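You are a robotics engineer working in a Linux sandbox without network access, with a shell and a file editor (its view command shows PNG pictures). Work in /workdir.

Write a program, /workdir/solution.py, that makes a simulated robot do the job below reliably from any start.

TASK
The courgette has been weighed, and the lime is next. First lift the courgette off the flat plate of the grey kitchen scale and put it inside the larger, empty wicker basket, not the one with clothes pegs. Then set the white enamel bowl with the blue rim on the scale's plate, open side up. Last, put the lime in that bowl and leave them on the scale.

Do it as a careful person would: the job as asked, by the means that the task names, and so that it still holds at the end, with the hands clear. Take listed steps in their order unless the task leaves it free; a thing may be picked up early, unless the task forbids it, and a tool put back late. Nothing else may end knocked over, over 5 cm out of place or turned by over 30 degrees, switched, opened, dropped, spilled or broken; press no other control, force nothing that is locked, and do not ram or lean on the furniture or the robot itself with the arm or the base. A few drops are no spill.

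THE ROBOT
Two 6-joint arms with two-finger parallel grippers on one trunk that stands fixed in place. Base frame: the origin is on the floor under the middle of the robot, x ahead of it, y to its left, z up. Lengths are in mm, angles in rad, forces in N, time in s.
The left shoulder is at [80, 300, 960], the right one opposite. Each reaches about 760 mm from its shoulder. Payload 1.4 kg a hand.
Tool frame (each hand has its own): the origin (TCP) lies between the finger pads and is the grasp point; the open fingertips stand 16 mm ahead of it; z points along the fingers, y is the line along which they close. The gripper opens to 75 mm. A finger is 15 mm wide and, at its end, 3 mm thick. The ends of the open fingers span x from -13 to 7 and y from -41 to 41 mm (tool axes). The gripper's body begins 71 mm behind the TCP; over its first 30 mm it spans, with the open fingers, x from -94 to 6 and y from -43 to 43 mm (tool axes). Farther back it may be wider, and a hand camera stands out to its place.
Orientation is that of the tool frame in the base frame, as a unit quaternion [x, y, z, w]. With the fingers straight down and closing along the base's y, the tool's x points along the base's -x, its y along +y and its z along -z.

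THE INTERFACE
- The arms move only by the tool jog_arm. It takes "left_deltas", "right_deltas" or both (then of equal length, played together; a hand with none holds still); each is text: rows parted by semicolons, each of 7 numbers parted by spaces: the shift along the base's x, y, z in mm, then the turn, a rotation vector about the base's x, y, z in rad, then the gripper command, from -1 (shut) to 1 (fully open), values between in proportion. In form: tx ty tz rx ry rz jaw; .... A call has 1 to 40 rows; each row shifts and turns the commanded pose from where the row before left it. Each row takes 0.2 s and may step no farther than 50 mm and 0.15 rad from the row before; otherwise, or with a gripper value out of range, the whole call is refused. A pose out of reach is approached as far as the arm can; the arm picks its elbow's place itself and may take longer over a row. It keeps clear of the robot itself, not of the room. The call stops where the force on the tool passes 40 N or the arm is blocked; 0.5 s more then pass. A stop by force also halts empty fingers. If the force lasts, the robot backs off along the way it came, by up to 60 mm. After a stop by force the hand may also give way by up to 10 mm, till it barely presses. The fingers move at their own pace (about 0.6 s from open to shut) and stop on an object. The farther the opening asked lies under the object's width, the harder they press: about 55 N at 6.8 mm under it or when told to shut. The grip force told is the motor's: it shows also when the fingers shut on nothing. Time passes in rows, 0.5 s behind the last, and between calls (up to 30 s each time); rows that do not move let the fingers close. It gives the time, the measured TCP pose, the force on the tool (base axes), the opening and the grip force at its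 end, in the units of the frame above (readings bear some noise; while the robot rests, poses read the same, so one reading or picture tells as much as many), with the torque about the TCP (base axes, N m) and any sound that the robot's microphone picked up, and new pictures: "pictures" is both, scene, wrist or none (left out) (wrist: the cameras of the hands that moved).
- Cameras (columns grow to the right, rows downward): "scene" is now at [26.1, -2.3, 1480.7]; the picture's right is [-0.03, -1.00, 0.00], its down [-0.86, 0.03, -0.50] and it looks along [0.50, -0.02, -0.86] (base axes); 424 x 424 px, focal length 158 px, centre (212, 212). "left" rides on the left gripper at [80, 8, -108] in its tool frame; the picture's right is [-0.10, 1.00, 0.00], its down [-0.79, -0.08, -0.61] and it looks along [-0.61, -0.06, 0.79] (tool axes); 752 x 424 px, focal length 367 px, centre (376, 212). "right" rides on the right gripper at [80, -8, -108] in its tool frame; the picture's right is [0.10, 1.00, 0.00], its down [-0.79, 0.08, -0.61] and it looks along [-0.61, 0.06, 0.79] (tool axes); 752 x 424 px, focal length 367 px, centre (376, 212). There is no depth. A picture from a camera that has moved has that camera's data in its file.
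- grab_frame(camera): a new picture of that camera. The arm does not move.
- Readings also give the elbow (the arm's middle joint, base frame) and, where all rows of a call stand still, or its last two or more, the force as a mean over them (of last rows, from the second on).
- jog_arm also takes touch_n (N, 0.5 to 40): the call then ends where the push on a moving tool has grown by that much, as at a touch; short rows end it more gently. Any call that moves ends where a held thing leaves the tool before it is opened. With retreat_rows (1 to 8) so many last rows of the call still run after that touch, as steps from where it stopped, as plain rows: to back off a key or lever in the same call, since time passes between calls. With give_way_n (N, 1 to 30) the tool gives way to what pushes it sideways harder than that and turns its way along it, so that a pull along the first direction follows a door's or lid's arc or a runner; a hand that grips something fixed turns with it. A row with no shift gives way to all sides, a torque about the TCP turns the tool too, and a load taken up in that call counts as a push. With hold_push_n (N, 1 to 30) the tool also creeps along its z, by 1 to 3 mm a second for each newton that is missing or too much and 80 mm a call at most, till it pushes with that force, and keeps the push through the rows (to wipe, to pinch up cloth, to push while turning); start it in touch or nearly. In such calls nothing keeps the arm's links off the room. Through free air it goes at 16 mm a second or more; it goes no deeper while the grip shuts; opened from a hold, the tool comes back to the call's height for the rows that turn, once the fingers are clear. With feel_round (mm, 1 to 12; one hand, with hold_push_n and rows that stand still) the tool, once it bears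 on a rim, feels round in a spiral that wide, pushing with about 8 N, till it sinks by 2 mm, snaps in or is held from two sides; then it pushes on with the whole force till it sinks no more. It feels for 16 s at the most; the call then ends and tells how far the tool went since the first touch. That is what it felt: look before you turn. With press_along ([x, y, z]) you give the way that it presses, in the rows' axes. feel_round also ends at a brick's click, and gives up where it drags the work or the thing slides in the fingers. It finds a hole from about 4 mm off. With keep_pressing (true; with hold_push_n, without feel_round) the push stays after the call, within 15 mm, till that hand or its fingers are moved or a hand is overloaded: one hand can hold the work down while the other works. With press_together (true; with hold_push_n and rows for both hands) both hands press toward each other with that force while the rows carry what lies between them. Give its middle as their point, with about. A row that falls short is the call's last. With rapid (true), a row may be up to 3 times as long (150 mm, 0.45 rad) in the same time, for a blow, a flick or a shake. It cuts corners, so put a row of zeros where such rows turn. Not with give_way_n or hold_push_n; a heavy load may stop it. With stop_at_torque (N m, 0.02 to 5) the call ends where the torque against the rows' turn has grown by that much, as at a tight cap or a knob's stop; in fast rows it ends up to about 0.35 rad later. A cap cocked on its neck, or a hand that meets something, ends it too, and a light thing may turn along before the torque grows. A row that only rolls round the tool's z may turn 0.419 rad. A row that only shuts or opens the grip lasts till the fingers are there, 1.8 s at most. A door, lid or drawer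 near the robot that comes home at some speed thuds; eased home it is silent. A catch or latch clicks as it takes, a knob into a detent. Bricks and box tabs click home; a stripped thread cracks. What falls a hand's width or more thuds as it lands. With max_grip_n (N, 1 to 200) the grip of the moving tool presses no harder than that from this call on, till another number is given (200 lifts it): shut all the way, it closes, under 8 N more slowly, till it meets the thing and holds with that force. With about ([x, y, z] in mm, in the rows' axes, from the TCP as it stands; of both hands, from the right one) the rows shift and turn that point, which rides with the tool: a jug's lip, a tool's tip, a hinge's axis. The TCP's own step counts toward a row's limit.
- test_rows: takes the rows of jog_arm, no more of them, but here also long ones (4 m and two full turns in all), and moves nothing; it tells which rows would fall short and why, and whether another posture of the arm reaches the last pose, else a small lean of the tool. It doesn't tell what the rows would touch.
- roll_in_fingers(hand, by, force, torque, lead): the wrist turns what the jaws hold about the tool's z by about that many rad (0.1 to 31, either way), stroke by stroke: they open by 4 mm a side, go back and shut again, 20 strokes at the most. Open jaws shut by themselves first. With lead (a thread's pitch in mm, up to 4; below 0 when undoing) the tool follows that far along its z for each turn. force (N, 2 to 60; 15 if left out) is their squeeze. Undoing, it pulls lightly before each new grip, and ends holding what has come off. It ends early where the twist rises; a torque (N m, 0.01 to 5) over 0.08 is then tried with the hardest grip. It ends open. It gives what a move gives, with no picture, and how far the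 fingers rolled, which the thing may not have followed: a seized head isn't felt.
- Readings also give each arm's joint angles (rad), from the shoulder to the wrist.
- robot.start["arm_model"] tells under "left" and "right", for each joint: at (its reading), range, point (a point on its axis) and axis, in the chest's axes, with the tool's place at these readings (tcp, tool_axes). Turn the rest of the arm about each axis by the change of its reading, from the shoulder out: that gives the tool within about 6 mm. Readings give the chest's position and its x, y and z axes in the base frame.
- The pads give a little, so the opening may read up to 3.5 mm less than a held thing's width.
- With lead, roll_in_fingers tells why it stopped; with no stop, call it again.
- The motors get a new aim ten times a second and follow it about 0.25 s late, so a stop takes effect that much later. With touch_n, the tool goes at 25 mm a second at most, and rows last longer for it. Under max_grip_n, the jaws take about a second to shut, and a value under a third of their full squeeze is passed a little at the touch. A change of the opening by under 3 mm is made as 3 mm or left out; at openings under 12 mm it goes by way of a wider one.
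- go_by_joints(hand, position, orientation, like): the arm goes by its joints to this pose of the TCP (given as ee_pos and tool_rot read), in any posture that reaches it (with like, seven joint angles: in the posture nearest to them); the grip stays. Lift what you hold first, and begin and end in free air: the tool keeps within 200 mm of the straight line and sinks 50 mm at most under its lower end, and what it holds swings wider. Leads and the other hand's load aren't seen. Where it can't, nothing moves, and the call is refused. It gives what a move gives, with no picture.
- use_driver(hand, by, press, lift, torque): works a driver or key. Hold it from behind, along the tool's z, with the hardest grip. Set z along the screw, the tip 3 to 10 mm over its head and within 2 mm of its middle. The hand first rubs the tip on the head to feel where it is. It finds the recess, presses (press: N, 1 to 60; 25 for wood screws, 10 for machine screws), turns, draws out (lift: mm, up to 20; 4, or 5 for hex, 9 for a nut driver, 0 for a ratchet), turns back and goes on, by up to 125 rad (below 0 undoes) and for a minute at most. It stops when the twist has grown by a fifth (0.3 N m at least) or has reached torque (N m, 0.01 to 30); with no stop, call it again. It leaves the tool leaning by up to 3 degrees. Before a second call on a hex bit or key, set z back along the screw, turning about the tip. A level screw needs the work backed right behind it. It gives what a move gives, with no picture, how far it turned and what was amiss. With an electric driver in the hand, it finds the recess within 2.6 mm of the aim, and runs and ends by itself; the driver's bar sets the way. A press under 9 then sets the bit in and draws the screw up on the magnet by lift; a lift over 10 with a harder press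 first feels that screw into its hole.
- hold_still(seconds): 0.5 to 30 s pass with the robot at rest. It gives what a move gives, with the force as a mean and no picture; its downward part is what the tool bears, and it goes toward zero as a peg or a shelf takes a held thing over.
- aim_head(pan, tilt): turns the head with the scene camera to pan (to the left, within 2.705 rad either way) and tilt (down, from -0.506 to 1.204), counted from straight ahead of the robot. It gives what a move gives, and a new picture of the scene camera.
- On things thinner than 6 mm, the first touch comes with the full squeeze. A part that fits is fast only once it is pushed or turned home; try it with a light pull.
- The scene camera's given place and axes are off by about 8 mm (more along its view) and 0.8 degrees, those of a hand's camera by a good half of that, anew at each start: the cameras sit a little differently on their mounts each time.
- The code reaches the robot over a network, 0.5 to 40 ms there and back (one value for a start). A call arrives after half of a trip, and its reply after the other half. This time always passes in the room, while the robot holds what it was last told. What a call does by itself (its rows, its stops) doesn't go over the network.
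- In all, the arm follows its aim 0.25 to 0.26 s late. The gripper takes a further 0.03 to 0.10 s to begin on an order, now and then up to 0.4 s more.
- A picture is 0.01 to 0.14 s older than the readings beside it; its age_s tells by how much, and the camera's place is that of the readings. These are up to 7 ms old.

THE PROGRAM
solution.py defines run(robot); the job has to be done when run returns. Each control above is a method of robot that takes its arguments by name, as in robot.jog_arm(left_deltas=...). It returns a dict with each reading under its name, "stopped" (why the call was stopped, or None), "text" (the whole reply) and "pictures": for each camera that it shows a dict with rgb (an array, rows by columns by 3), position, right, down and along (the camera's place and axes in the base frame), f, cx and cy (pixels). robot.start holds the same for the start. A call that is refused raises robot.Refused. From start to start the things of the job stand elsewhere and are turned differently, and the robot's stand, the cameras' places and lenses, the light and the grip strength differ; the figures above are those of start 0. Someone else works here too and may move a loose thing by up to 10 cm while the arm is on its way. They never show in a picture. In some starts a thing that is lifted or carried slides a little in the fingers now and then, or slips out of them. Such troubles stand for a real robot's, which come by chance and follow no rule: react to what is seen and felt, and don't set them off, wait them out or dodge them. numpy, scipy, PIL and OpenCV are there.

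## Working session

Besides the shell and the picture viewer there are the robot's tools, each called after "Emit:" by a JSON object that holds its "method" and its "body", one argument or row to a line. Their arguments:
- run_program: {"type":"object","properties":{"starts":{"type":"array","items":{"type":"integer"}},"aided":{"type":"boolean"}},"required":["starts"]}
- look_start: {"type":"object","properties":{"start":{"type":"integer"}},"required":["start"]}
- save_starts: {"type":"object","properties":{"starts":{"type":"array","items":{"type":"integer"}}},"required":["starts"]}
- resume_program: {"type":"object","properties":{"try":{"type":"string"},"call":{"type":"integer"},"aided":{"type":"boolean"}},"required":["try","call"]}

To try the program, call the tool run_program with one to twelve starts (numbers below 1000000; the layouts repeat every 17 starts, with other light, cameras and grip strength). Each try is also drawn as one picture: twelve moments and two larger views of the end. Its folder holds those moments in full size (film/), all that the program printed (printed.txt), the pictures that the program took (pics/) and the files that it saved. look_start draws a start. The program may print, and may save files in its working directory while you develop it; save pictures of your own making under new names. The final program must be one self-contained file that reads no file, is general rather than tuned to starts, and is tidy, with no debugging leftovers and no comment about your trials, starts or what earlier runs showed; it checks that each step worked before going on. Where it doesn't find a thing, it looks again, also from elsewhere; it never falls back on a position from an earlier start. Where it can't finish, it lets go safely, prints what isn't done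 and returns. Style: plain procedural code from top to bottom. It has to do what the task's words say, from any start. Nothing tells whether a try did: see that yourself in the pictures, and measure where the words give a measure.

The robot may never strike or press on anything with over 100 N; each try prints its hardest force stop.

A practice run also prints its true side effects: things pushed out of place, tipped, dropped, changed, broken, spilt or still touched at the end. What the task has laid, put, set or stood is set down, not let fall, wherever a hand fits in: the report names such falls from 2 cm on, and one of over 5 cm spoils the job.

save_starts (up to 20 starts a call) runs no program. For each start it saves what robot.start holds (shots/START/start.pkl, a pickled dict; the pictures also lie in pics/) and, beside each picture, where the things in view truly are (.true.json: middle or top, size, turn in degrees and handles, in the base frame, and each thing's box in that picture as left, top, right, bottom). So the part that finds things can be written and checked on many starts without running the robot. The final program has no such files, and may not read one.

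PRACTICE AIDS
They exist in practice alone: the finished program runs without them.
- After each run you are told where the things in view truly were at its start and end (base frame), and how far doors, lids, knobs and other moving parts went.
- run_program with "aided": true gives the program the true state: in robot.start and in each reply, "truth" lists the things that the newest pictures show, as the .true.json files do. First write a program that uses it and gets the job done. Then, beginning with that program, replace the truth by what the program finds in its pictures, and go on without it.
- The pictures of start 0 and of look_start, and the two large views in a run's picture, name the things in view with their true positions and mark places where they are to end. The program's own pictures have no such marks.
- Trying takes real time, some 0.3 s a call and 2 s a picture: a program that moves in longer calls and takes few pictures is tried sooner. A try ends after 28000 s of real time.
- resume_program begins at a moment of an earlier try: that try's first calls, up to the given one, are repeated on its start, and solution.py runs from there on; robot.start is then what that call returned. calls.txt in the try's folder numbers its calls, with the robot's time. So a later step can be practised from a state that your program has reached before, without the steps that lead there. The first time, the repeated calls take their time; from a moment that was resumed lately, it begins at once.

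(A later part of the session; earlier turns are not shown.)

Emit:
{"method": "run_program", "body": {
  "starts": [110,111,112,113,114,115,116,117,118,119,120,121],
  "aided": false
}}

```text
start 110: the program ran to its end; ended at 174 s after 97 calls; force stops 0; side effects: none; picture: runs/015_start110/film.png
truly, at the start (base frame, mm): courgette middle [550.0, 72.0, 966.0], turned -90.0 degrees; mending basket middle [525.0, -294.0, 965.0], turned -163.0 degrees; enamel bowl middle [496.0, 468.0, 961.0], turned -8.0 degrees; kitchen scale pan top [558.0, 72.0, 943.0], turned -90.0 degrees; lime middle [500.0, 247.0, 948.0], turned 17.0 degrees; kitchen scale middle [540.0, 72.0, 934.0], turned -90.0 degrees; card laundry ticket middle [710.0, 360.0, 925.0], turned -90.0 degrees; cells drawer middle [717.0, 345.0, 772.0], slid to 0.0 (shut 0.0, open 460.0); pegs drawer middle [717.0, -310.0, 772.0], slid to 0.2 (shut 0.0, open 460.0)
truly, at the end (base frame, mm): courgette middle [524.0, -292.0, 954.0], turned -131.0 degrees; mending basket middle [525.0, -294.0, 965.0], turned -163.0 degrees; enamel bowl middle [573.0, 72.0, 979.0], turned -2.0 degrees; kitchen scale pan top [558.0, 72.0, 943.0], turned -90.0 degrees; lime middle [595.0, 77.0, 970.0], turned 19.0 degrees; rechargeable cell middle [511.0, 641.0, 932.0], turned -96.0 degrees; rechargeable cell middle [561.0, 641.0, 932.0], turned -89.0 degrees; leak alarm middle [533.0, 800.0, 938.0], turned -90.0 degrees
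truly, parts that move: cells drawer slides from 0 (shut) to 460 (open) mm: 0 at the start, 0 to 0 on the way, 0 at the end; pegs drawer slides from 0 (shut) to 460 (open) mm: 0.2 at the start, 0.2 to 0.2 on the way, 0.2 at the end; kitchen scale tare button slides from 0 (shut) to 2 (open) mm: -0 at the start, -0 to -0 on the way, -0 at the end; peg leg ck turns from 0 (shut) to 17 (open) degrees: -0 at the start, -0 to -0 on the way, -0 at the end; peg leg cl turns from 0 (shut) to 17 (open) degrees: -0 at the start, -0 to -0 on the way, -0 at the end; moisture meter switch turns from 0 (shut) to 36 (open) degrees: -0 at the start, -0 to -0 on the way, -0 at the end; peg leg co turns from 0 (shut) to 17 (open) degrees: -0 at the start, -0 to -0 on the way, -0 at the end; tealights drawer slides from 0 (shut) to 460 (open) mm: 0 at the start, 0 to 0 on the way, 0 at the end

start 111: the program ran to its end; ended at 172 s after 99 calls; force stops 0; side effects: none; picture: runs/015_start111/film.png
truly, at the start (base frame, mm): courgette middle [550.0, -120.0, 966.0], turned -90.0 degrees; mending basket middle [534.0, -430.0, 965.0], turned -21.0 degrees; enamel bowl middle [512.0, 291.0, 961.0], turned 173.0 degrees; kitchen scale pan top [558.0, -120.0, 943.0], turned -90.0 degrees; lime middle [555.0, 88.0, 948.0], turned 136.0 degrees; kitchen scale middle [540.0, -120.0, 934.0], turned -90.0 degrees; rechargeable cell middle [561.0, 591.0, 932.0], turned -89.0 degrees; card laundry ticket middle [710.0, 310.0, 925.0], turned -90.0 degrees; cells drawer middle [717.0, 295.0, 772.0], slid to 0.0 (shut 0.0, open 460.0); pegs drawer middle [717.0, -360.0, 772.0], slid to 0.2 (shut 0.0, open 460.0); laundry pod middle [734.0, -170.0, 933.0], turned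 -76.0 degrees
truly, at the end (base frame, mm): courgette middle [531.0, -429.0, 954.0], turned -174.0 degrees; mending basket middle [534.0, -430.0, 965.0], turned -21.0 degrees; enamel bowl middle [560.0, -119.0, 979.0], turned 147.0 degrees; kitchen scale pan top [558.0, -120.0, 943.0], turned -90.0 degrees; lime middle [555.0, -128.0, 970.0], turned 129.0 degrees; rechargeable cell middle [511.0, 591.0, 932.0], turned -96.0 degrees; leak alarm middle [533.0, 750.0, 938.0], turned -90.0 degrees; rechargeable cell middle [561.0, 591.0, 932.0], turned -89.0 degrees
truly, parts that move: cells drawer slides from 0 (shut) to 460 (open) mm: 0 at the start, 0 to 0 on the way, 0 at the end; pegs drawer slides from 0 (shut) to 460 (open) mm: 0.2 at the start, 0.2 to 0.2 on the way, 0.2 at the end; kitchen scale tare button slides from 0 (shut) to 2 (open) mm: -0 at the start, -0 to -0 on the way, -0 at the end; peg leg cn turns from 0 (shut) to 17 (open) degrees: -0 at the start, -0 to -0 on the way, -0 at the end; peg leg ck turns from 0 (shut) to 17 (open) degrees: -0 at the start, -0 to -0 on the way, -0 at the end; peg leg cl turns from 0 (shut) to 17 (open) degrees: -0 at the start, -0 to -0 on the way, -0 at the end; peg leg co turns from 0 (shut) to 17 (open) degrees: -0 at the start, -0 to -0 on the way, -0 at the end; moisture meter switch turns from 0 (shut) to 36 (open) degrees: -0 at the start, -0 to -0 on the way, -0 at the end

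start 112: the program ran to its end; ended at 184 s after 102 calls; force stops 0; side effects: none; picture: runs/015_start112/film.png
truly, at the start (base frame, mm): courgette middle [600.0, 2.0, 966.0], turned -90.0 degrees; mending basket middle [612.0, -251.0, 965.0], turned -96.0 degrees; enamel bowl middle [588.0, 349.0, 961.0], turned -48.0 degrees; kitchen scale pan top [608.0, 2.0, 943.0], turned -90.0 degrees; lime middle [557.0, 171.0, 948.0], turned 82.0 degrees; kitchen scale middle [590.0, 2.0, 934.0], turned -90.0 degrees; card laundry ticket middle [760.0, 310.0, 925.0], turned -90.0 degrees; cells drawer middle [767.0, 295.0, 772.0], slid to 0.0 (shut 0.0, open 460.0); pegs drawer middle [767.0, -360.0, 772.0], slid to 0.2 (shut 0.0, open 460.0); laundry pod middle [784.0, -170.0, 933.0], turned -76.0 degrees; card laundry ticket middle [820.0, 310.0, 925.0], turned -95.0 degrees
truly, at the end (base frame, mm): courgette middle [627.0, -316.0, 955.0], turned -62.0 degrees; mending basket middle [620.0, -324.0, 965.0], turned -96.0 degrees; enamel bowl middle [618.0, 4.0, 979.0], turned -62.0 degrees; kitchen scale pan top [608.0, 2.0, 943.0], turned -90.0 degrees; lime middle [650.0, 13.0, 970.0], turned 3.0 degrees; rechargeable cell middle [561.0, 591.0, 932.0], turned -96.0 degrees
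truly, parts that move: cells drawer slides from 0 (shut) to 460 (open) mm: 0 at the start, 0 to 0 on the way, 0 at the end; pegs drawer slides from 0 (shut) to 460 (open) mm: 0.2 at the start, 0.2 to 0.2 on the way, 0.2 at the end; kitchen scale tare button slides from 0 (shut) to 2 (open) mm: -0 at the start, -0 to -0 on the way, -0 at the end; moisture meter switch turns from 0 (shut) to 36 (open) degrees: -0 at the start, -0 to -0 on the way, -0 at the end; pods drawer slides from 0 (shut) to 460 (open) mm: 0 at the start, 0 to 0 on the way, 0 at the end; tealights drawer slides from 0 (shut) to 460 (open) mm: 0 at the start, 0 to 0 on the way, 0 at the end; button press ram slides from 0 (shut) to 64 (open) mm: 0 at the start, 0 to 0 on the way, 0 at the end; label printer word dial turns from 0 (shut) to 150 (open) degrees: 0 at the start, 0 to 0 on the way, 0 at the end

start 113: the program ran to its end; ended at 219 s after 124 calls; force stops 0; side effects: none; picture: runs/015_start113/film.png
truly, at the start (base frame, mm): courgette middle [575.0, 0.0, 966.0], turned -90.0 degrees; mending basket middle [546.0, -280.0, 965.0], turned 50.0 degrees; enamel bowl middle [515.0, 384.0, 961.0], turned 149.0 degrees; kitchen scale pan top [583.0, 0.0, 943.0], turned -90.0 degrees; lime middle [547.0, 167.0, 948.0], turned -140.0 degrees; rechargeable cell middle [511.0, 641.0, 932.0], turned -96.0 degrees; kitchen scale middle [565.0, 0.0, 934.0], turned -90.0 degrees; card laundry ticket middle [710.0, 360.0, 925.0], turned -90.0 degrees; pegs drawer middle [717.0, -310.0, 772.0], slid to 0.2 (shut 0.0, open 460.0); rechargeable cell middle [561.0, 641.0, 932.0], turned -89.0 degrees; cells drawer middle [717.0, 345.0, 772.0], slid to 0.0 (shut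 0.0, open 460.0)
truly, at the end (base frame, mm): courgette middle [544.0, -348.0, 956.0], turned -156.0 degrees; mending basket middle [555.0, -339.0, 965.0], turned 50.0 degrees; enamel bowl middle [583.0, -10.0, 979.0], turned 149.0 degrees; kitchen scale pan top [583.0, 0.0, 943.0], turned -90.0 degrees; lime middle [588.0, -27.0, 970.0], turned 143.0 degrees; rechargeable cell middle [511.0, 641.0, 932.0], turned -96.0 degrees; rechargeable cell middle [561.0, 641.0, 932.0], turned -89.0 degrees
truly, parts that move: pegs drawer slides from 0 (shut) to 460 (open) mm: 0.2 at the start, 0.2 to 0.2 on the way, 0.2 at the end; cells drawer slides from 0 (shut) to 460 (open) mm: 0 at the start, 0 to 0 on the way, 0 at the end; peg leg cn turns from 0 (shut) to 17 (open) degrees: -0 at the start, -0 to -0 on the way, -0 at the end; peg leg cl turns from 0 (shut) to 17 (open) degrees: -0 at the start, -0 to -0 on the way, -0 at the end; peg leg co turns from 0 (shut) to 17 (open) degrees: -0 at the start, -0 to -0 on the way, -0 at the end; peg leg ck turns from 0 (shut) to 17 (open) degrees: -0 at the start, -0 to -0 on the way, -0 at the end; kitchen scale tare button slides from 0 (shut) to 2 (open) mm: -0 at the start, -0 to -0 on the way, -0 at the end; moisture meter switch turns from 0 (shut) to 36 (open) degrees: -0 at the start, -0 to -0 on the way, -0 at the end

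start 114: the program ran to its end; ended at 172 s after 98 calls; force stops 0; side effects: none; picture: runs/015_start114/film.png
truly, at the start (base frame, mm): courgette middle [500.0, -21.0, 966.0], turned -90.0 degrees; mending basket middle [506.0, -352.0, 965.0], turned -19.0 degrees; enamel bowl middle [504.0, 432.0, 961.0], turned 26.0 degrees; kitchen scale pan top [508.0, -21.0, 943.0], turned -90.0 degrees; lime middle [414.0, 169.0, 948.0], turned 179.0 degrees; kitchen scale middle [490.0, -21.0, 934.0], turned -90.0 degrees; card laundry ticket middle [660.0, 310.0, 925.0], turned -90.0 degrees; laundry pod middle [684.0, -170.0, 933.0], turned -76.0 degrees; cells drawer middle [667.0, 295.0, 772.0], slid to 0.0 (shut 0.0, open 460.0); pegs drawer middle [667.0, -360.0, 772.0], slid to 0.2 (shut 0.0, open 460.0); leak alarm middle [483.0, 750.0, 938.0], turned -90.0 degrees; card laundry ticket middle [720.0, 310.0, 925.0], turned -95.0 degrees
truly, at the end (base frame, mm): courgette middle [510.0, -365.0, 955.0], turned -170.0 degrees; mending basket middle [506.0, -352.0, 965.0], turned -19.0 degrees; enamel bowl middle [517.0, -27.0, 979.0], turned 20.0 degrees; kitchen scale pan top [508.0, -21.0, 943.0], turned -90.0 degrees; lime middle [536.0, -37.0, 970.0], turned 159.0 degrees; rechargeable cell middle [461.0, 591.0, 932.0], turned -96.0 degrees; rechargeable cell middle [511.0, 591.0, 932.0], turned -89.0 degrees; leak alarm middle [483.0, 750.0, 938.0], turned -90.0 degrees
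truly, parts that move: cells drawer slides from 0 (shut) to 460 (open) mm: 0 at the start, 0 to 0 on the way, 0 at the end; pegs drawer slides from 0 (shut) to 460 (open) mm: 0.2 at the start, 0.2 to 0.2 on the way, 0.2 at the end; peg leg ck turns from 0 (shut) to 17 (open) degrees: -0 at the start, -0 to -0 on the way, -0 at the end; peg leg cn turns from 0 (shut) to 17 (open) degrees: -0 at the start, -0 to -0 on the way, -0 at the end; peg leg cl turns from 0 (shut) to 17 (open) degrees: -0 at the start, -0 to -0 on the way, -0 at the end; kitchen scale tare button slides from 0 (shut) to 2 (open) mm: -0 at the start, -0 to -0 on the way, -0 at the end; moisture meter switch turns from 0 (shut) to 36 (open) degrees: -0 at the start, -0 to -0 on the way, -0 at the end; peg leg co turns from 0 (shut) to 17 (open) degrees: -0 at the start, -0 to -0 on the way, -0 at the end

start 115: the program ran to its end; ended at 194 s after 110 calls; force stops 0; side effects: none; picture: runs/015_start115/film.png
truly, at the start (base frame, mm): courgette middle [600.0, 21.0, 966.0], turned -90.0 degrees; mending basket middle [584.0, -340.0, 965.0], turned -54.0 degrees; enamel bowl middle [600.0, 353.0, 961.0], turned -87.0 degrees; kitchen scale pan top [608.0, 21.0, 943.0], turned -90.0 degrees; lime middle [574.0, 178.0, 948.0], turned -51.0 degrees; kitchen scale middle [590.0, 21.0, 934.0], turned -90.0 degrees; card laundry ticket middle [760.0, 310.0, 925.0], turned -90.0 degrees; cells drawer middle [767.0, 295.0, 772.0], slid to 0.0 (shut 0.0, open 460.0); card laundry ticket middle [820.0, 310.0, 925.0], turned -95.0 degrees
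truly, at the end (base frame, mm): courgette middle [588.0, -346.0, 954.0], turned -79.0 degrees; mending basket middle [584.0, -341.0, 965.0], turned -53.0 degrees; enamel bowl middle [602.0, 22.0, 979.0], turned -87.0 degrees; kitchen scale pan top [608.0, 21.0, 943.0], turned -90.0 degrees; lime middle [622.0, 2.0, 970.0], turned -34.0 degrees
truly, parts that move: cells drawer slides from 0 (shut) to 460 (open) mm: 0 at the start, 0 to 0 on the way, 0 at the end; kitchen scale tare button slides from 0 (shut) to 2 (open) mm: -0 at the start, -0 to -0 on the way, -0 at the end; peg leg ck turns from 0 (shut) to 17 (open) degrees: -0 at the start, -0 to -0 on the way, -0 at the end; peg leg cl turns from 0 (shut) to 17 (open) degrees: -0 at the start, -0 to -0 on the way, -0 at the end; pegs drawer slides from 0 (shut) to 460 (open) mm: 0.2 at the start, 0.2 to 0.2 on the way, 0.2 at the end; pods drawer slides from 0 (shut) to 460 (open) mm: 0 at the start, 0 to 0 on the way, 0 at the end; moisture meter switch turns from 0 (shut) to 36 (open) degrees: -0 at the start, -0 to -0 on the way, -0 at the end

start 116: the program ran to its end; ended at 174 s after 98 calls; force stops 0; side effects: none; picture: runs/015_start116/film.png
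truly, at the start (base frame, mm): courgette middle [600.0, -95.0, 966.0], turned -90.0 degrees; mending basket middle [566.0, -341.0, 965.0], turned -7.0 degrees; enamel bowl middle [562.0, 330.0, 961.0], turned -168.0 degrees; kitchen scale pan top [608.0, -95.0, 943.0], turned -90.0 degrees; lime middle [638.0, 85.0, 948.0], turned 24.0 degrees; kitchen scale middle [590.0, -95.0, 934.0], turned -90.0 degrees; rechargeable cell middle [561.0, 591.0, 932.0], turned -96.0 degrees; rechargeable cell middle [611.0, 591.0, 932.0], turned -89.0 degrees
truly, at the end (base frame, mm): courgette middle [565.0, -343.0, 958.0], turned -155.0 degrees; mending basket middle [567.0, -340.0, 965.0], turned -7.0 degrees; enamel bowl middle [600.0, -86.0, 979.0], turned -158.0 degrees; kitchen scale pan top [608.0, -95.0, 943.0], turned -90.0 degrees; lime middle [620.0, -82.0, 970.0], turned -13.0 degrees; rechargeable cell middle [561.0, 591.0, 932.0], turned -96.0 degrees
truly, parts that move: peg leg cn turns from 0 (shut) to 17 (open) degrees: -0 at the start, -0 to -0 on the way, -0 at the end; peg leg cl turns from 0 (shut) to 17 (open) degrees: -0 at the start, -0 to -0 on the way, -0 at the end; peg leg co turns from 0 (shut) to 17 (open) degrees: -0 at the start, -0 to -0 on the way, -0 at the end; pegs drawer slides from 0 (shut) to 460 (open) mm: 0.2 at the start, 0.2 to 0.2 on the way, 0.2 at the end; peg leg ck turns from 0 (shut) to 17 (open) degrees: -0 at the start, -0 to -0 on the way, -0 at the end; kitchen scale tare button slides from 0 (shut) to 2 (open) mm: -0 at the start, -0 to -0 on the way, -0 at the end; moisture meter switch turns from 0 (shut) to 36 (open) degrees: -0 at the start, -0 to -0 on the way, -0 at the end; cells drawer slides from 0 (shut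) to 460 (open) mm: 0 at the start, 0 to 0 on the way, 0 at the end

start 117: the program ran to its end; ended at 169 s after 94 calls; force stops 0; side effects: none; picture: runs/015_start117/film.png
truly, at the start (base frame, mm): courgette middle [500.0, -22.0, 966.0], turned -90.0 degrees; mending basket middle [494.0, -342.0, 965.0], turned -155.0 degrees; enamel bowl middle [507.0, 420.0, 961.0], turned 60.0 degrees; kitchen scale pan top [508.0, -22.0, 943.0], turned -90.0 degrees; lime middle [465.0, 156.0, 948.0], turned 62.0 degrees; card laundry ticket middle [660.0, 410.0, 925.0], turned -90.0 degrees; kitchen scale middle [490.0, -22.0, 934.0], turned -90.0 degrees; kitchen scale tare button middle [404.0, -77.0, 944.0], slid to -0.0 (shut 0.0, open 2.0); card laundry ticket middle [720.0, 410.0, 925.0], turned -95.0 degrees; cells drawer middle [667.0, 395.0, 772.0], slid to 0.0 (shut 0.0, open 460.0)
truly, at the end (base frame, mm): courgette middle [500.0, -341.0, 954.0], turned -126.0 degrees; mending basket middle [494.0, -342.0, 965.0], turned -155.0 degrees; enamel bowl middle [517.0, -22.0, 979.0], turned 69.0 degrees; kitchen scale pan top [508.0, -22.0, 943.0], turned -90.0 degrees; lime middle [517.0, -24.0, 970.0], turned 61.0 degrees; rechargeable cell middle [461.0, 691.0, 932.0], turned -96.0 degrees; rechargeable cell middle [511.0, 691.0, 932.0], turned -89.0 degrees; yellow duster middle [533.0, -811.0, 926.0], its own corners [[414.0, -731.0, 926.0], [449.0, -925.0, 926.0], [645.0, -890.0, 926.0], [610.0, -696.0, 926.0]], 100% lying open
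truly, parts that move: kitchen scale tare button slides from 0 (shut) to 2 (open) mm: -0 at the start, -0 to -0 on the way, -0 at the end; cells drawer slides from 0 (shut) to 460 (open) mm: 0 at the start, 0 to 0 on the way, 0 at the end; peg leg cn turns from 0 (shut) to 17 (open) degrees: -0 at the start, -0 to -0 on the way, -0 at the end; peg leg ck turns from 0 (shut) to 17 (open) degrees: -0 at the start, -0 to -0 on the way, -0 at the end; peg leg co turns from 0 (shut) to 17 (open) degrees: -0 at the start, -0 to -0 on the way, -0 at the end; peg leg cl turns from 0 (shut) to 17 (open) degrees: -0 at the start, -0 to -0 on the way, -0 at the end; pegs drawer slides from 0 (shut) to 460 (open) mm: 0.2 at the start, 0.2 to 0.2 on the way, 0.2 at the end; moisture meter switch turns from 0 (shut) to 36 (open) degrees: -0 at the start, -0 to -0 on the way, -0 at the end

start 118: the program ran to its end; ended at 188 s after 100 calls; force stops 0; side effects: none; picture: runs/015_start118/film.png
truly, at the start (base frame, mm): courgette middle [600.0, 19.0, 966.0], turned -90.0 degrees; mending basket middle [613.0, -306.0, 965.0], turned 104.0 degrees; enamel bowl middle [597.0, 398.0, 961.0], turned 40.0 degrees; kitchen scale pan top [608.0, 19.0, 943.0], turned -90.0 degrees; lime middle [569.0, 199.0, 948.0], turned -1.0 degrees; kitchen scale middle [590.0, 19.0, 934.0], turned -90.0 degrees; card laundry ticket middle [760.0, 310.0, 925.0], turned -90.0 degrees; cells drawer middle [767.0, 295.0, 772.0], slid to 0.0 (shut 0.0, open 460.0); pegs drawer middle [767.0, -360.0, 772.0], slid to 0.2 (shut 0.0, open 460.0); laundry pod middle [784.0, -170.0, 933.0], turned -76.0 degrees; card laundry ticket middle [820.0, 310.0, 925.0], turned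 -95.0 degrees
truly, at the end (base frame, mm): courgette middle [638.0, -258.0, 954.0], turned -102.0 degrees; mending basket middle [628.0, -253.0, 965.0], turned 103.0 degrees; enamel bowl middle [617.0, 16.0, 979.0], turned 37.0 degrees; kitchen scale pan top [608.0, 19.0, 943.0], turned -90.0 degrees; lime middle [634.0, -3.0, 970.0], turned -39.0 degrees
truly, parts that move: cells drawer slides from 0 (shut) to 460 (open) mm: 0 at the start, 0 to 0 on the way, 0 at the end; pegs drawer slides from 0 (shut) to 460 (open) mm: 0.2 at the start, 0.2 to 0.2 on the way, 0.2 at the end; peg leg ck turns from 0 (shut) to 17 (open) degrees: -0 at the start, -0 to -0 on the way, -0 at the end; peg leg cl turns from 0 (shut) to 17 (open) degrees: -0 at the start, -0 to -0 on the way, -0 at the end; peg leg cn turns from 0 (shut) to 17 (open) degrees: -0 at the start, -0 to -0 on the way, -0 at the end; kitchen scale tare button slides from 0 (shut) to 2 (open) mm: -0 at the start, -0 to -0 on the way, -0 at the end; moisture meter switch turns from 0 (shut) to 36 (open) degrees: -0 at the start, -0 to -0 on the way, -0 at the end; label printer print button slides from 0 (shut) to 3 (open) mm: -0 at the start, -0 to -0 on the way, -0 at the end

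start 119: the program ran to its end; ended at 186 s after 107 calls; force stops 0; side effects: none; picture: runs/015_start119/film.png
truly, at the start (base frame, mm): courgette middle [550.0, -59.0, 966.0], turned -90.0 degrees; mending basket middle [551.0, -457.0, 965.0], turned -32.0 degrees; enamel bowl middle [531.0, 295.0, 961.0], turned -26.0 degrees; kitchen scale pan top [558.0, -59.0, 943.0], turned -90.0 degrees; lime middle [510.0, 100.0, 948.0], turned 39.0 degrees; kitchen scale middle [540.0, -59.0, 934.0], turned -90.0 degrees; card laundry ticket middle [710.0, 360.0, 925.0], turned -90.0 degrees; pegs drawer middle [717.0, -310.0, 772.0], slid to 0.2 (shut 0.0, open 460.0); rechargeable cell middle [561.0, 641.0, 932.0], turned -89.0 degrees; cells drawer middle [717.0, 345.0, 772.0], slid to 0.0 (shut 0.0, open 460.0)
truly, at the end (base frame, mm): courgette middle [544.0, -458.0, 954.0], turned 118.0 degrees; mending basket middle [551.0, -457.0, 965.0], turned -32.0 degrees; enamel bowl middle [569.0, -63.0, 979.0], turned -22.0 degrees; kitchen scale pan top [558.0, -59.0, 943.0], turned -90.0 degrees; lime middle [584.0, -54.0, 970.0], turned 42.0 degrees; rechargeable cell middle [511.0, 641.0, 932.0], turned -96.0 degrees; rechargeable cell middle [561.0, 641.0, 932.0], turned -89.0 degrees
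truly, parts that move: pegs drawer slides from 0 (shut) to 460 (open) mm: 0.2 at the start, 0.2 to 0.2 on the way, 0.2 at the end; cells drawer slides from 0 (shut) to 460 (open) mm: 0 at the start, 0 to 0 on the way, 0 at the end; peg leg co turns from 0 (shut) to 17 (open) degrees: -0 at the start, -0 to -0 on the way, -0 at the end; peg leg cn turns from 0 (shut) to 17 (open) degrees: -0 at the start, -0 to -0 on the way, -0 at the end; kitchen scale tare button slides from 0 (shut) to 2 (open) mm: -0 at the start, -0 to -0 on the way, -0 at the end; moisture meter switch turns from 0 (shut) to 36 (open) degrees: -0 at the start, -0 to -0 on the way, -0 at the end; peg leg cl turns from 0 (shut) to 17 (open) degrees: -0 at the start, -0 to -0 on the way, -0 at the end; tealights drawer slides from 0 (shut) to 460 (open) mm: 0 at the start, 0 to 0 on the way, 0 at the end

start 120: the program ran to its end; ended at 179 s after 98 calls; force stops 0; side effects: none; picture: runs/015_start120/film.png
truly, at the start (base frame, mm): courgette middle [600.0, -89.0, 966.0], turned -90.0 degrees; mending basket middle [592.0, -397.0, 965.0], turned -103.0 degrees; enamel bowl middle [553.0, 324.0, 961.0], turned 16.0 degrees; kitchen scale pan top [608.0, -89.0, 943.0], turned -90.0 degrees; lime middle [501.0, 55.0, 948.0], turned 5.0 degrees; kitchen scale middle [590.0, -89.0, 934.0], turned -90.0 degrees; rechargeable cell middle [561.0, 591.0, 932.0], turned -96.0 degrees; pegs drawer middle [767.0, -360.0, 772.0], slid to 0.2 (shut 0.0, open 460.0); laundry pod middle [784.0, -170.0, 933.0], turned -76.0 degrees; rechargeable cell middle [611.0, 591.0, 932.0], turned -89.0 degrees
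truly, at the end (base frame, mm): courgette middle [592.0, -407.0, 954.0], turned -131.0 degrees; mending basket middle [592.0, -398.0, 965.0], turned -103.0 degrees; enamel bowl middle [607.0, -86.0, 979.0], turned 6.0 degrees; kitchen scale pan top [608.0, -89.0, 943.0], turned -90.0 degrees; lime middle [620.0, -89.0, 970.0], turned 17.0 degrees; rechargeable cell middle [561.0, 591.0, 932.0], turned -96.0 degrees
truly, parts that move: pegs drawer slides from 0 (shut) to 460 (open) mm: 0.2 at the start, 0.2 to 0.2 on the way, 0.2 at the end; peg leg cn turns from 0 (shut) to 17 (open) degrees: -0 at the start, -0 to -0 on the way, -0 at the end; peg leg co turns from 0 (shut) to 17 (open) degrees: -0 at the start, -0 to -0 on the way, -0 at the end; kitchen scale tare button slides from 0 (shut) to 2 (open) mm: -0 at the start, -0 to -0 on the way, -0 at the end; peg leg ck turns from 0 (shut) to 17 (open) degrees: -0 at the start, -0 to -0 on the way, -0 at the end; peg leg cl turns from 0 (shut) to 17 (open) degrees: -0 at the start, -0 to -0 on the way, -0 at the end; cells drawer slides from 0 (shut) to 460 (open) mm: 0 at the start, 0 to 0 on the way, 0 at the end

start 121: the program ran to its end; ended at 184 s after 101 calls; force stops 0; side effects: none; picture: runs/015_start121/film.png
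truly, at the start (base frame, mm): courgette middle [650.0, 43.0, 966.0], turned -90.0 degrees; mending basket middle [635.0, -298.0, 965.0], turned 30.0 degrees; enamel bowl middle [676.0, 450.0, 961.0], turned 3.0 degrees; kitchen scale pan top [658.0, 43.0, 943.0], turned -90.0 degrees; lime middle [546.0, 179.0, 948.0], turned -113.0 degrees; kitchen scale middle [640.0, 43.0, 934.0], turned -90.0 degrees; card laundry ticket middle [810.0, 360.0, 925.0], turned -90.0 degrees; rechargeable cell middle [661.0, 641.0, 932.0], turned -89.0 degrees; cells drawer middle [817.0, 345.0, 772.0], slid to 0.0 (shut 0.0, open 460.0)
truly, at the end (base frame, mm): courgette middle [655.0, -331.0, 954.0], turned -120.0 degrees; mending basket middle [656.0, -328.0, 965.0], turned 30.0 degrees; enamel bowl middle [649.0, 46.0, 979.0], turned -17.0 degrees; kitchen scale pan top [658.0, 43.0, 943.0], turned -90.0 degrees; lime middle [667.0, 21.0, 970.0], turned 170.0 degrees
truly, parts that move: cells drawer slides from 0 (shut) to 460 (open) mm: 0 at the start, 0 to 0 on the way, 0 at the end; pegs drawer slides from 0 (shut) to 460 (open) mm: 0.2 at the start, 0.2 to 0.2 on the way, 0.2 at the end; peg leg ck turns from 0 (shut) to 17 (open) degrees: -0 at the start, -0 to -0 on the way, -0 at the end; peg leg cl turns from 0 (shut) to 17 (open) degrees: -0 at the start, -0 to -0 on the way, -0 at the end; moisture meter switch turns from 0 (shut) to 36 (open) degrees: -0 at the start, -0 to -0 on the way, -0 at the end; kitchen scale tare button slides from 0 (shut) to 2 (open) mm: -0 at the start, -0 to -0 on the way, -0 at the end; pods drawer slides from 0 (shut) to 460 (open) mm: 0 at the start, 0 to 0 on the way, 0 at the end; tealights drawer slides from 0 (shut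) to 460 (open) mm: 0 at the start, 0 to 0 on the way, 0 at the end
```

```bash
cd /workdir && cat > s.sh <<'E'
python summ.py $1 | tr -d '\n' | sed "s/$1_/\n/g; s/  */ /g"; echo; cat runs/$1_start*/printed.txt
E
bash s.sh 015
```

```text
start110 co: op40.0 low8 rel bo: op6.5 low2 rel li: op46.1 low-3 rel
start111 co: op40.9 low-2 rel bo: op5.9 low6 rel li: op50.8 low-4 rel
start112 co: op40.6 moved-ba low18 rel bo: op2.6 low4 rel li: op45.1 low-9 rel
start113 co: op42.1 STOP(lift the held thing left t) rel co: op42.8 low3 rel bo: op2.9 low4 rel li: op44.5 low-10 rel
start114 co: op40.9 low8 rel bo: op6.3 slid14/4 unseen low1 rel li: op44.3 low-6 rel
start115 co: op41.7 low26 low28 rel bo: SURPRISE bo moved-bo op7.2 low1 rel li: op44.4 low-10 rel
start116 co: op40.6 low1 rel bo: op7.7 low7 rel li: op44.8 low2 rel
start117 co: op40.7 low1 rel bo: op2.7 low3 rel li: op45.9 low-7 rel
start118 co: op41.5 moved-ba low-1 rel bo: op8.2 low6 rel li: op43.9 low-7 rel
start119 co: op40.3 low-2 rel bo: moved-bo op7.7 low4 rel li: op44.5 low-11 rel
start120 co: op42.0 low3 rel bo: op2.9 low4 rel li: op43.8 low-13 rel
start121 co: op39.6 moved-ba low8 rel bo: op3.2 low3 rel li: op45.6 low-10 rel
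```

```bash
cd /workdir && grep -v "any head\|near head\|true\|park\|clear_view" runs/015_start115/log.txt | sed -n '18,66p' | cut -c1-150; echo; grep -A14 "lower to" runs/015_start112/log.txt | head -9 | cut -c1-150
```

```text
    near hand co[597 32 966] y-92 t0 agr 0.52 mer 0.45
    hand True bias [2 -9 4 19 -6 -4] ba[572 -346 965] bo[605 357 960] sc[584 18 934] co[595 24 966] li[572 178 948]
  follow [594 27 969] tilt 50 lean -24 slant  45
 41.7 r slide<pick 6 [596 28 979] lag [1 0 16] op 75.0 0  
 42.7 r pick<move_thing 2 [600 33 979] lag [3 1 19] op 75.0 0  
 46.4 r set_fingers<pick 3 [601 33 973] lag [4 2 13] op 41.7 18  
 48.5 r lift<pick 8 [590 25 979] lag [-4 -5 -36] op 41.7 18  
    grip co[590 14 975] y-99 t2 dip-1 in hand [10 0 -4] was [10 0 -4] turned 0 mer 
 53.0 r travel<hover 18 [545 -332 1081] lag [-4 2 -20] op 41.4 17  
 54.1 r settle<hover 2 [552 -334 1088] lag [-7 2 -13] op 41.4 18  
    grip co[554 -345 1090] y-90 t29 dip27 in hand [10 0 -4] was [10 0 -4] turned 0 mer 
    near hand sc[586 19 942] y-0 t2 agr 0.38 mer 0.29
    near hand ba[581 -347 964] y127 t0 agr 0.22 mer 0.22
    hand True bias [3 -11 4 24 -20 -5] ba[575 -349 965] bo[606 353 960] sc[586 14 934] li[573 175 948]
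 57.2 r travel<hover 4 [553 -336 1063] lag [-7 1 -11] op 41.4 18  
 58.3 r settle<hover 3 [562 -338 1063] lag [-8 1 -9] op 41.4 18  
  lower to [573 -339 957] tilt 25 lean -18 slant  18 thing at [576 -350 959] held err co[564 -348 1064]
 60.8 r lift<lower 8 [574 -339 991] lag [-6 1 -9] op 41.4 18  
 63.1 r lift<lower 6 [578 -338 983] lag [-5 2 13] op 41.4 17  
  lowered 26 held err co[580 -349 984] 
 65.0 r lift<put 7 [573 -340 998] lag [-6 0 -23] op 41.4 18  
 66.9 r travel<hover 6 [549 -335 1074] lag [-8 2 -8] op 41.4 18  
 68.1 r settle<hover 3 [561 -339 1057] lag [-10 1 -12] op 41.4 18  
    grip co[563 -349 1059] y-89 t27 dip26 in hand [10 0 -4] was [10 0 -4] turned 0 mer 
    near hand sc[583 10 936] y-1 t1 agr 0.34 mer 0.19
    near hand ba[582 -352 962] y126 t1 agr 0.24 mer 0.23
    hand True bias [4 -13 4 29 -21 -6] ba[576 -350 965] bo[605 353 960] sc[585 14 934] li[573 175 948]
 71.4 r travel<hover 5 [552 -336 1069] lag [-8 2 -4] op 41.4 18  
 72.5 r settle<hover 3 [562 -339 1056] lag [-9 1 -8] op 41.4 18  
  lower to [573 -340 957] tilt 25 lean -18 slant  18 thing at [576 -350 959] held err co[565 -350 1058]
 74.5 r lift<lower 7 [574 -341 993] lag [-7 1 -6] op 41.4 17  
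 76.2 r lift<lower 6 [574 -341 985] lag [-8 1 18] op 41.4 18  
  lowered 28 held err co[577 -352 987] 
 77.3 r lift<let_go 3 [574 -341 986] lag [-7 1 5] op 41.4 18  
 79.6 r set_fingers<let_go 3 [569 -340 984] lag [-13 2 4] op 62.4 0  
 81.0 r slide<let_go 4 [574 -351 1012] lag [-1 0 4] op 62.4 0  
SURVEY ba[574 -350 965] bo[605 353 960] sc[587 15 934] co[579 -338 954] li[572 176 948]
=== move bowl
  plan left bowl 2.1 [532 340 976] tilt 21 lean -20 slant  -5
  plan right bowl inf
 96.8 l travel<go_over 22 [506 17 1088] lag [0 1 5] op 75.0 0  
    near hand sc[589 20 926] y-1 t1 agr 0.77 mer 0.76
    hand True bias [-5 -5 -4 -2 2 4] ba[576 -350 965] bo[608 353 960] sc[590 15 934] co[582 -338 954] li[575 176 948]
  plan left bowl 2.9 [535 340 976] tilt 21 lean -20 slant  -5
101.1 l travel<line_up 10 [509 343 1042] lag [1 0 -4] op 54.9 0  
    head says None bo[608 353 960]
    near hand sc[590 15 934] y-1 t0 agr 0.00 mer 0.00
    near hand bo[621 389 970] y1 t1 agr 0.79 mer 0.77
    SURPRISE bowl

  lower to [611 -329 965] tilt 33 lean  25 slant  23 thing at [610 -325 960] held err co[594 -323 1084]
 65.5 r lift<lower 9 [613 -330 1005] lag [-5 0 -7] op 39.8 17  
 68.0 r lift<lower 7 [621 -330 984] lag [0 0 10] op 39.8 17  
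 69.3 r lift<lower 4 [622 -331 983] lag [1 0 24] op 39.8 17  
  lowered 18 held err co[621 -327 978] 
 70.4 r lift<let_go 3 [621 -331 984] lag [1 -1 6] op 39.8 18  
 71.7 r set_fingers<let_go 3 [620 -331 982] lag [-1 -1 5] op 61.9 0  
 73.0 r slide<let_go 4 [607 -329 999] lag [1 0 -11] op 61.9 0  
 77.2 r travel<park 18 [152 -626 1090] lag [2 -1 1] op 61.9 0  
```

Emit:
{"method": "run_program", "body": {
  "starts": [115],
  "aided": true
}}

```text
start 115: the program ran to its end; ended at 192 s after 107 calls; force stops 0; side effects: none; picture: runs/016_start115/film.png
truly, at the start (base frame, mm): courgette middle [600.0, 21.0, 966.0], turned -90.0 degrees; mending basket middle [584.0, -340.0, 965.0], turned -54.0 degrees; enamel bowl middle [600.0, 353.0, 961.0], turned -87.0 degrees; kitchen scale pan top [608.0, 21.0, 943.0], turned -90.0 degrees; lime middle [574.0, 178.0, 948.0], turned -51.0 degrees; kitchen scale middle [590.0, 21.0, 934.0], turned -90.0 degrees; card laundry ticket middle [760.0, 310.0, 925.0], turned -90.0 degrees; cells drawer middle [767.0, 295.0, 772.0], slid to 0.0 (shut 0.0, open 460.0); card laundry ticket middle [820.0, 310.0, 925.0], turned -95.0 degrees
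truly, at the end (base frame, mm): courgette middle [596.0, -345.0, 954.0], turned -84.0 degrees; mending basket middle [584.0, -340.0, 965.0], turned -54.0 degrees; enamel bowl middle [599.0, 26.0, 979.0], turned -87.0 degrees; kitchen scale pan top [608.0, 21.0, 943.0], turned -90.0 degrees; lime middle [618.0, 15.0, 970.0], turned -23.0 degrees
truly, parts that move: cells drawer slides from 0 (shut) to 460 (open) mm: 0 at the start, 0 to 0 on the way, 0 at the end; kitchen scale tare button slides from 0 (shut) to 2 (open) mm: -0 at the start, -0 to -0 on the way, -0 at the end; peg leg ck turns from 0 (shut) to 17 (open) degrees: -0 at the start, -0 to -0 on the way, -0 at the end; peg leg cl turns from 0 (shut) to 17 (open) degrees: -0 at the start, -0 to -0 on the way, -0 at the end; pegs drawer slides from 0 (shut) to 460 (open) mm: 0.2 at the start, 0.2 to 0.2 on the way, 0.2 at the end; pods drawer slides from 0 (shut) to 460 (open) mm: 0 at the start, 0 to 0 on the way, 0 at the end; moisture meter switch turns from 0 (shut) to 36 (open) degrees: -0 at the start, -0 to -0 on the way, -0 at the end; leak alarm switch turns from 0 (shut) to 36 (open) degrees: -0 at the start, -0 to -0 on the way, -0 at the end
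```

```bash
cd /workdir && grep -v "any head\|near head\|true\|park\|clear_view\|near hand" runs/016_start115/log.txt | sed -n '12,42p' | cut -c1-160; grep -A8 "near hand bo" runs/015_start115/log.txt | head -24 | cut -c1-140
```

```text
 38.4 r settle<line_up 2 [580 4 1000] lag [-1 0 4] op 75.0 0 co[600 21 966] y-90 t0 
 39.3 r settle<line_up 2 [578 2 998] lag [0 0 6] op 75.0 0 co[600 21 966] y-90 t0 
    head says None co[-5 4 0]
    hand True bias [2 -8 6 9 -7 -15] ba[-7 -6 0] bo[5 7 0] sc[-5 0 0] co[-2 5 0] li[-1 5 0]
  follow [596 29 969] tilt 50 lean -24 slant  45
 42.9 r slide<pick 6 [600 30 979] lag [4 0 17] op 75.0 0 co[600 21 966] y-90 t0 
 43.9 r pick<move_thing 2 [602 33 979] lag [4 0 20] op 75.0 0 co[600 21 966] y-90 t0 
 47.3 r set_fingers<pick 3 [601 34 973] lag [3 1 14] op 41.7 17 co[607 21 966] y-97 t1 
 49.4 r lift<pick 8 [591 27 981] lag [-5 -5 -33] op 41.7 18 co[596 14 972] y-97 t0 
    grip co[-4 4 4] y-99 t2 dip-2 in hand [10 0 -2] was [10 0 -2] turned 0 mer co[596 14 972] y-97 t0
 54.1 r travel<hover 18 [552 -332 1083] lag [-3 4 -21] op 41.7 18 co[559 -345 1084] y-95 t28 
 55.8 r settle<hover 2 [557 -338 1091] lag [-6 2 -15] op 41.7 18 co[563 -351 1093] y-96 t29 
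 57.8 r settle<hover 2 [560 -337 1086] lag [-7 1 -13] op 41.7 18 co[567 -351 1088] y-96 t28 
    grip co[-5 4 -2] y-97 t27 dip25 in hand [10 0 -2] was [10 0 -2] turned 0 mer co[567 -351 1088] y-96 t28
    hand True bias [5 -11 7 20 -18 -10] ba[-7 -8 0] bo[4 3 0] sc[-6 -3 0] li[-2 2 0]
 60.6 r travel<hover 3 [553 -337 1071] lag [-8 1 -11] op 41.7 18 co[564 -350 1073] y-95 t27 
 62.2 r settle<hover 3 [565 -339 1069] lag [-6 1 -11] op 41.7 18 co[576 -352 1071] y-96 t27 
  lower to [576 -340 959] tilt 25 lean -17 slant  18 thing at [577 -349 958] held err co[-9 3 -2]
 64.5 r lift<lower 8 [577 -340 994] lag [-8 0 -9] op 41.7 18 co[588 -354 994] y-92 t25 
 66.9 r lift<lower 6 [583 -338 980] lag [-3 3 9] op 41.4 18 co[596 -356 976] y-87 t14 
 68.7 r lift<lower 4 [585 -338 977] lag [-1 3 24] op 41.4 18 co[598 -354 973] y-86 t12 
  lowered 19 held err co[-12 6 4] co[598 -354 973] y-86 t12 ba[584 -340 965] y-54 t0
 69.9 r lift<let_go 3 [585 -338 979] lag [-1 3 6] op 41.4 18 co[598 -354 973] y-86 t12 
 71.6 r set_fingers<let_go 3 [585 -337 979] lag [-1 4 6] op 61.5 0 co[596 -345 954] y-84 t0 
 73.2 r slide<let_go 5 [579 -347 1010] lag [-1 3 3] op 61.5 0 co[596 -345 954] y-84 t0 
SURVEY ba[-8 -7 0] bo[4 4 0] sc[-4 -3 0] co[-7 15 0] li[-2 1 0]
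=== move bowl
  plan left bowl 1.4 [530 344 976] tilt 21 lean -20 slant  -5
  plan right bowl inf
 90.1 l travel<go_over 29 [538 86 1084] lag [-4 2 0] op 75.0 0 bo[600 353 961] y-87 t0 
    hand True bias [-7 -5 -5 -2 9 4] ba[-6 -6 0] bo[6 7 0] sc[-1 0 0] co[-5 16 0] li[0 3 0]
    near hand bo[621 389 970] y1 t1 agr 0.79 mer 0.77
    SURPRISE bowl
    hand True bias [-6 -6 -2 -2 3 4] ba[576 -350 965] bo[619 388 969] sc[589 15 934] co[581 -338 954] li[574 176 948]
  plan left bowl 2.2 [545 388 985] tilt 21 lean -20 slant  -5
  follow [545 388 985] tilt 21 lean -20 slant  -5
103.9 l travel<line_up 3 [519 394 1056] lag [-1 0 1] op 54.9 0  
    near head bo[610 394 975] y0 t0 agr 0.64 mer 0.64
    head says moved bo[625 405 960]
    near hand sc[589 15 934] y-1 t0 agr 0.00 mer 0.00
    near hand bo[620 391 971] y0 t1 agr 0.64 mer 0.63
    hand True bias [-8 1 0 -7 11 7] ba[578 -352 965] bo[623 395 961] sc[591 13 934] co[583 -340 954] li[575 172 948]
  follow [548 395 976] tilt 21 lean -20 slant  -5
107.0 l slide<line_up 5 [534 399 1018] lag [-1 -1 3] op 54.9 0  
    near head bo[618 394 967] y0 t0 agr 0.62 mer 0.62
    near hand sc[591 13 934] y-1 t0 agr 0.00 mer 0.00
    near hand bo[622 393 963] y0 t0 agr 0.60 mer 0.58
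    hand True bias [-7 2 1 -8 11 7] ba[578 -352 965] bo[623 394 961] sc[591 13 934] co[583 -340 954] li[575 172 948]
  follow [548 394 976] tilt 21 lean -20 slant  -5
110.3 l slide<pick 6 [549 396 979] lag [-1 1 7] op 54.9 0  
113.1 l set_fingers<pick 3 [550 395 975] lag [0 0 3] op 7.2 42  
114.8 l lift<pick 6 [540 394 996] lag [-7 0 -20] op 7.2 42  
    grip bo[614 400 984] y1 t2 dip0 in hand [-8 -65 36] was [-3 -63 38] turned 1 mer 0.51 0.54 
119.4 l travel<hover 18 [514 28 1021] lag [-10 7 -16] op 7.2 42  
120.6 l settle<hover 3 [527 20 1015] lag [-10 6 -15] op 6.0 35  
```

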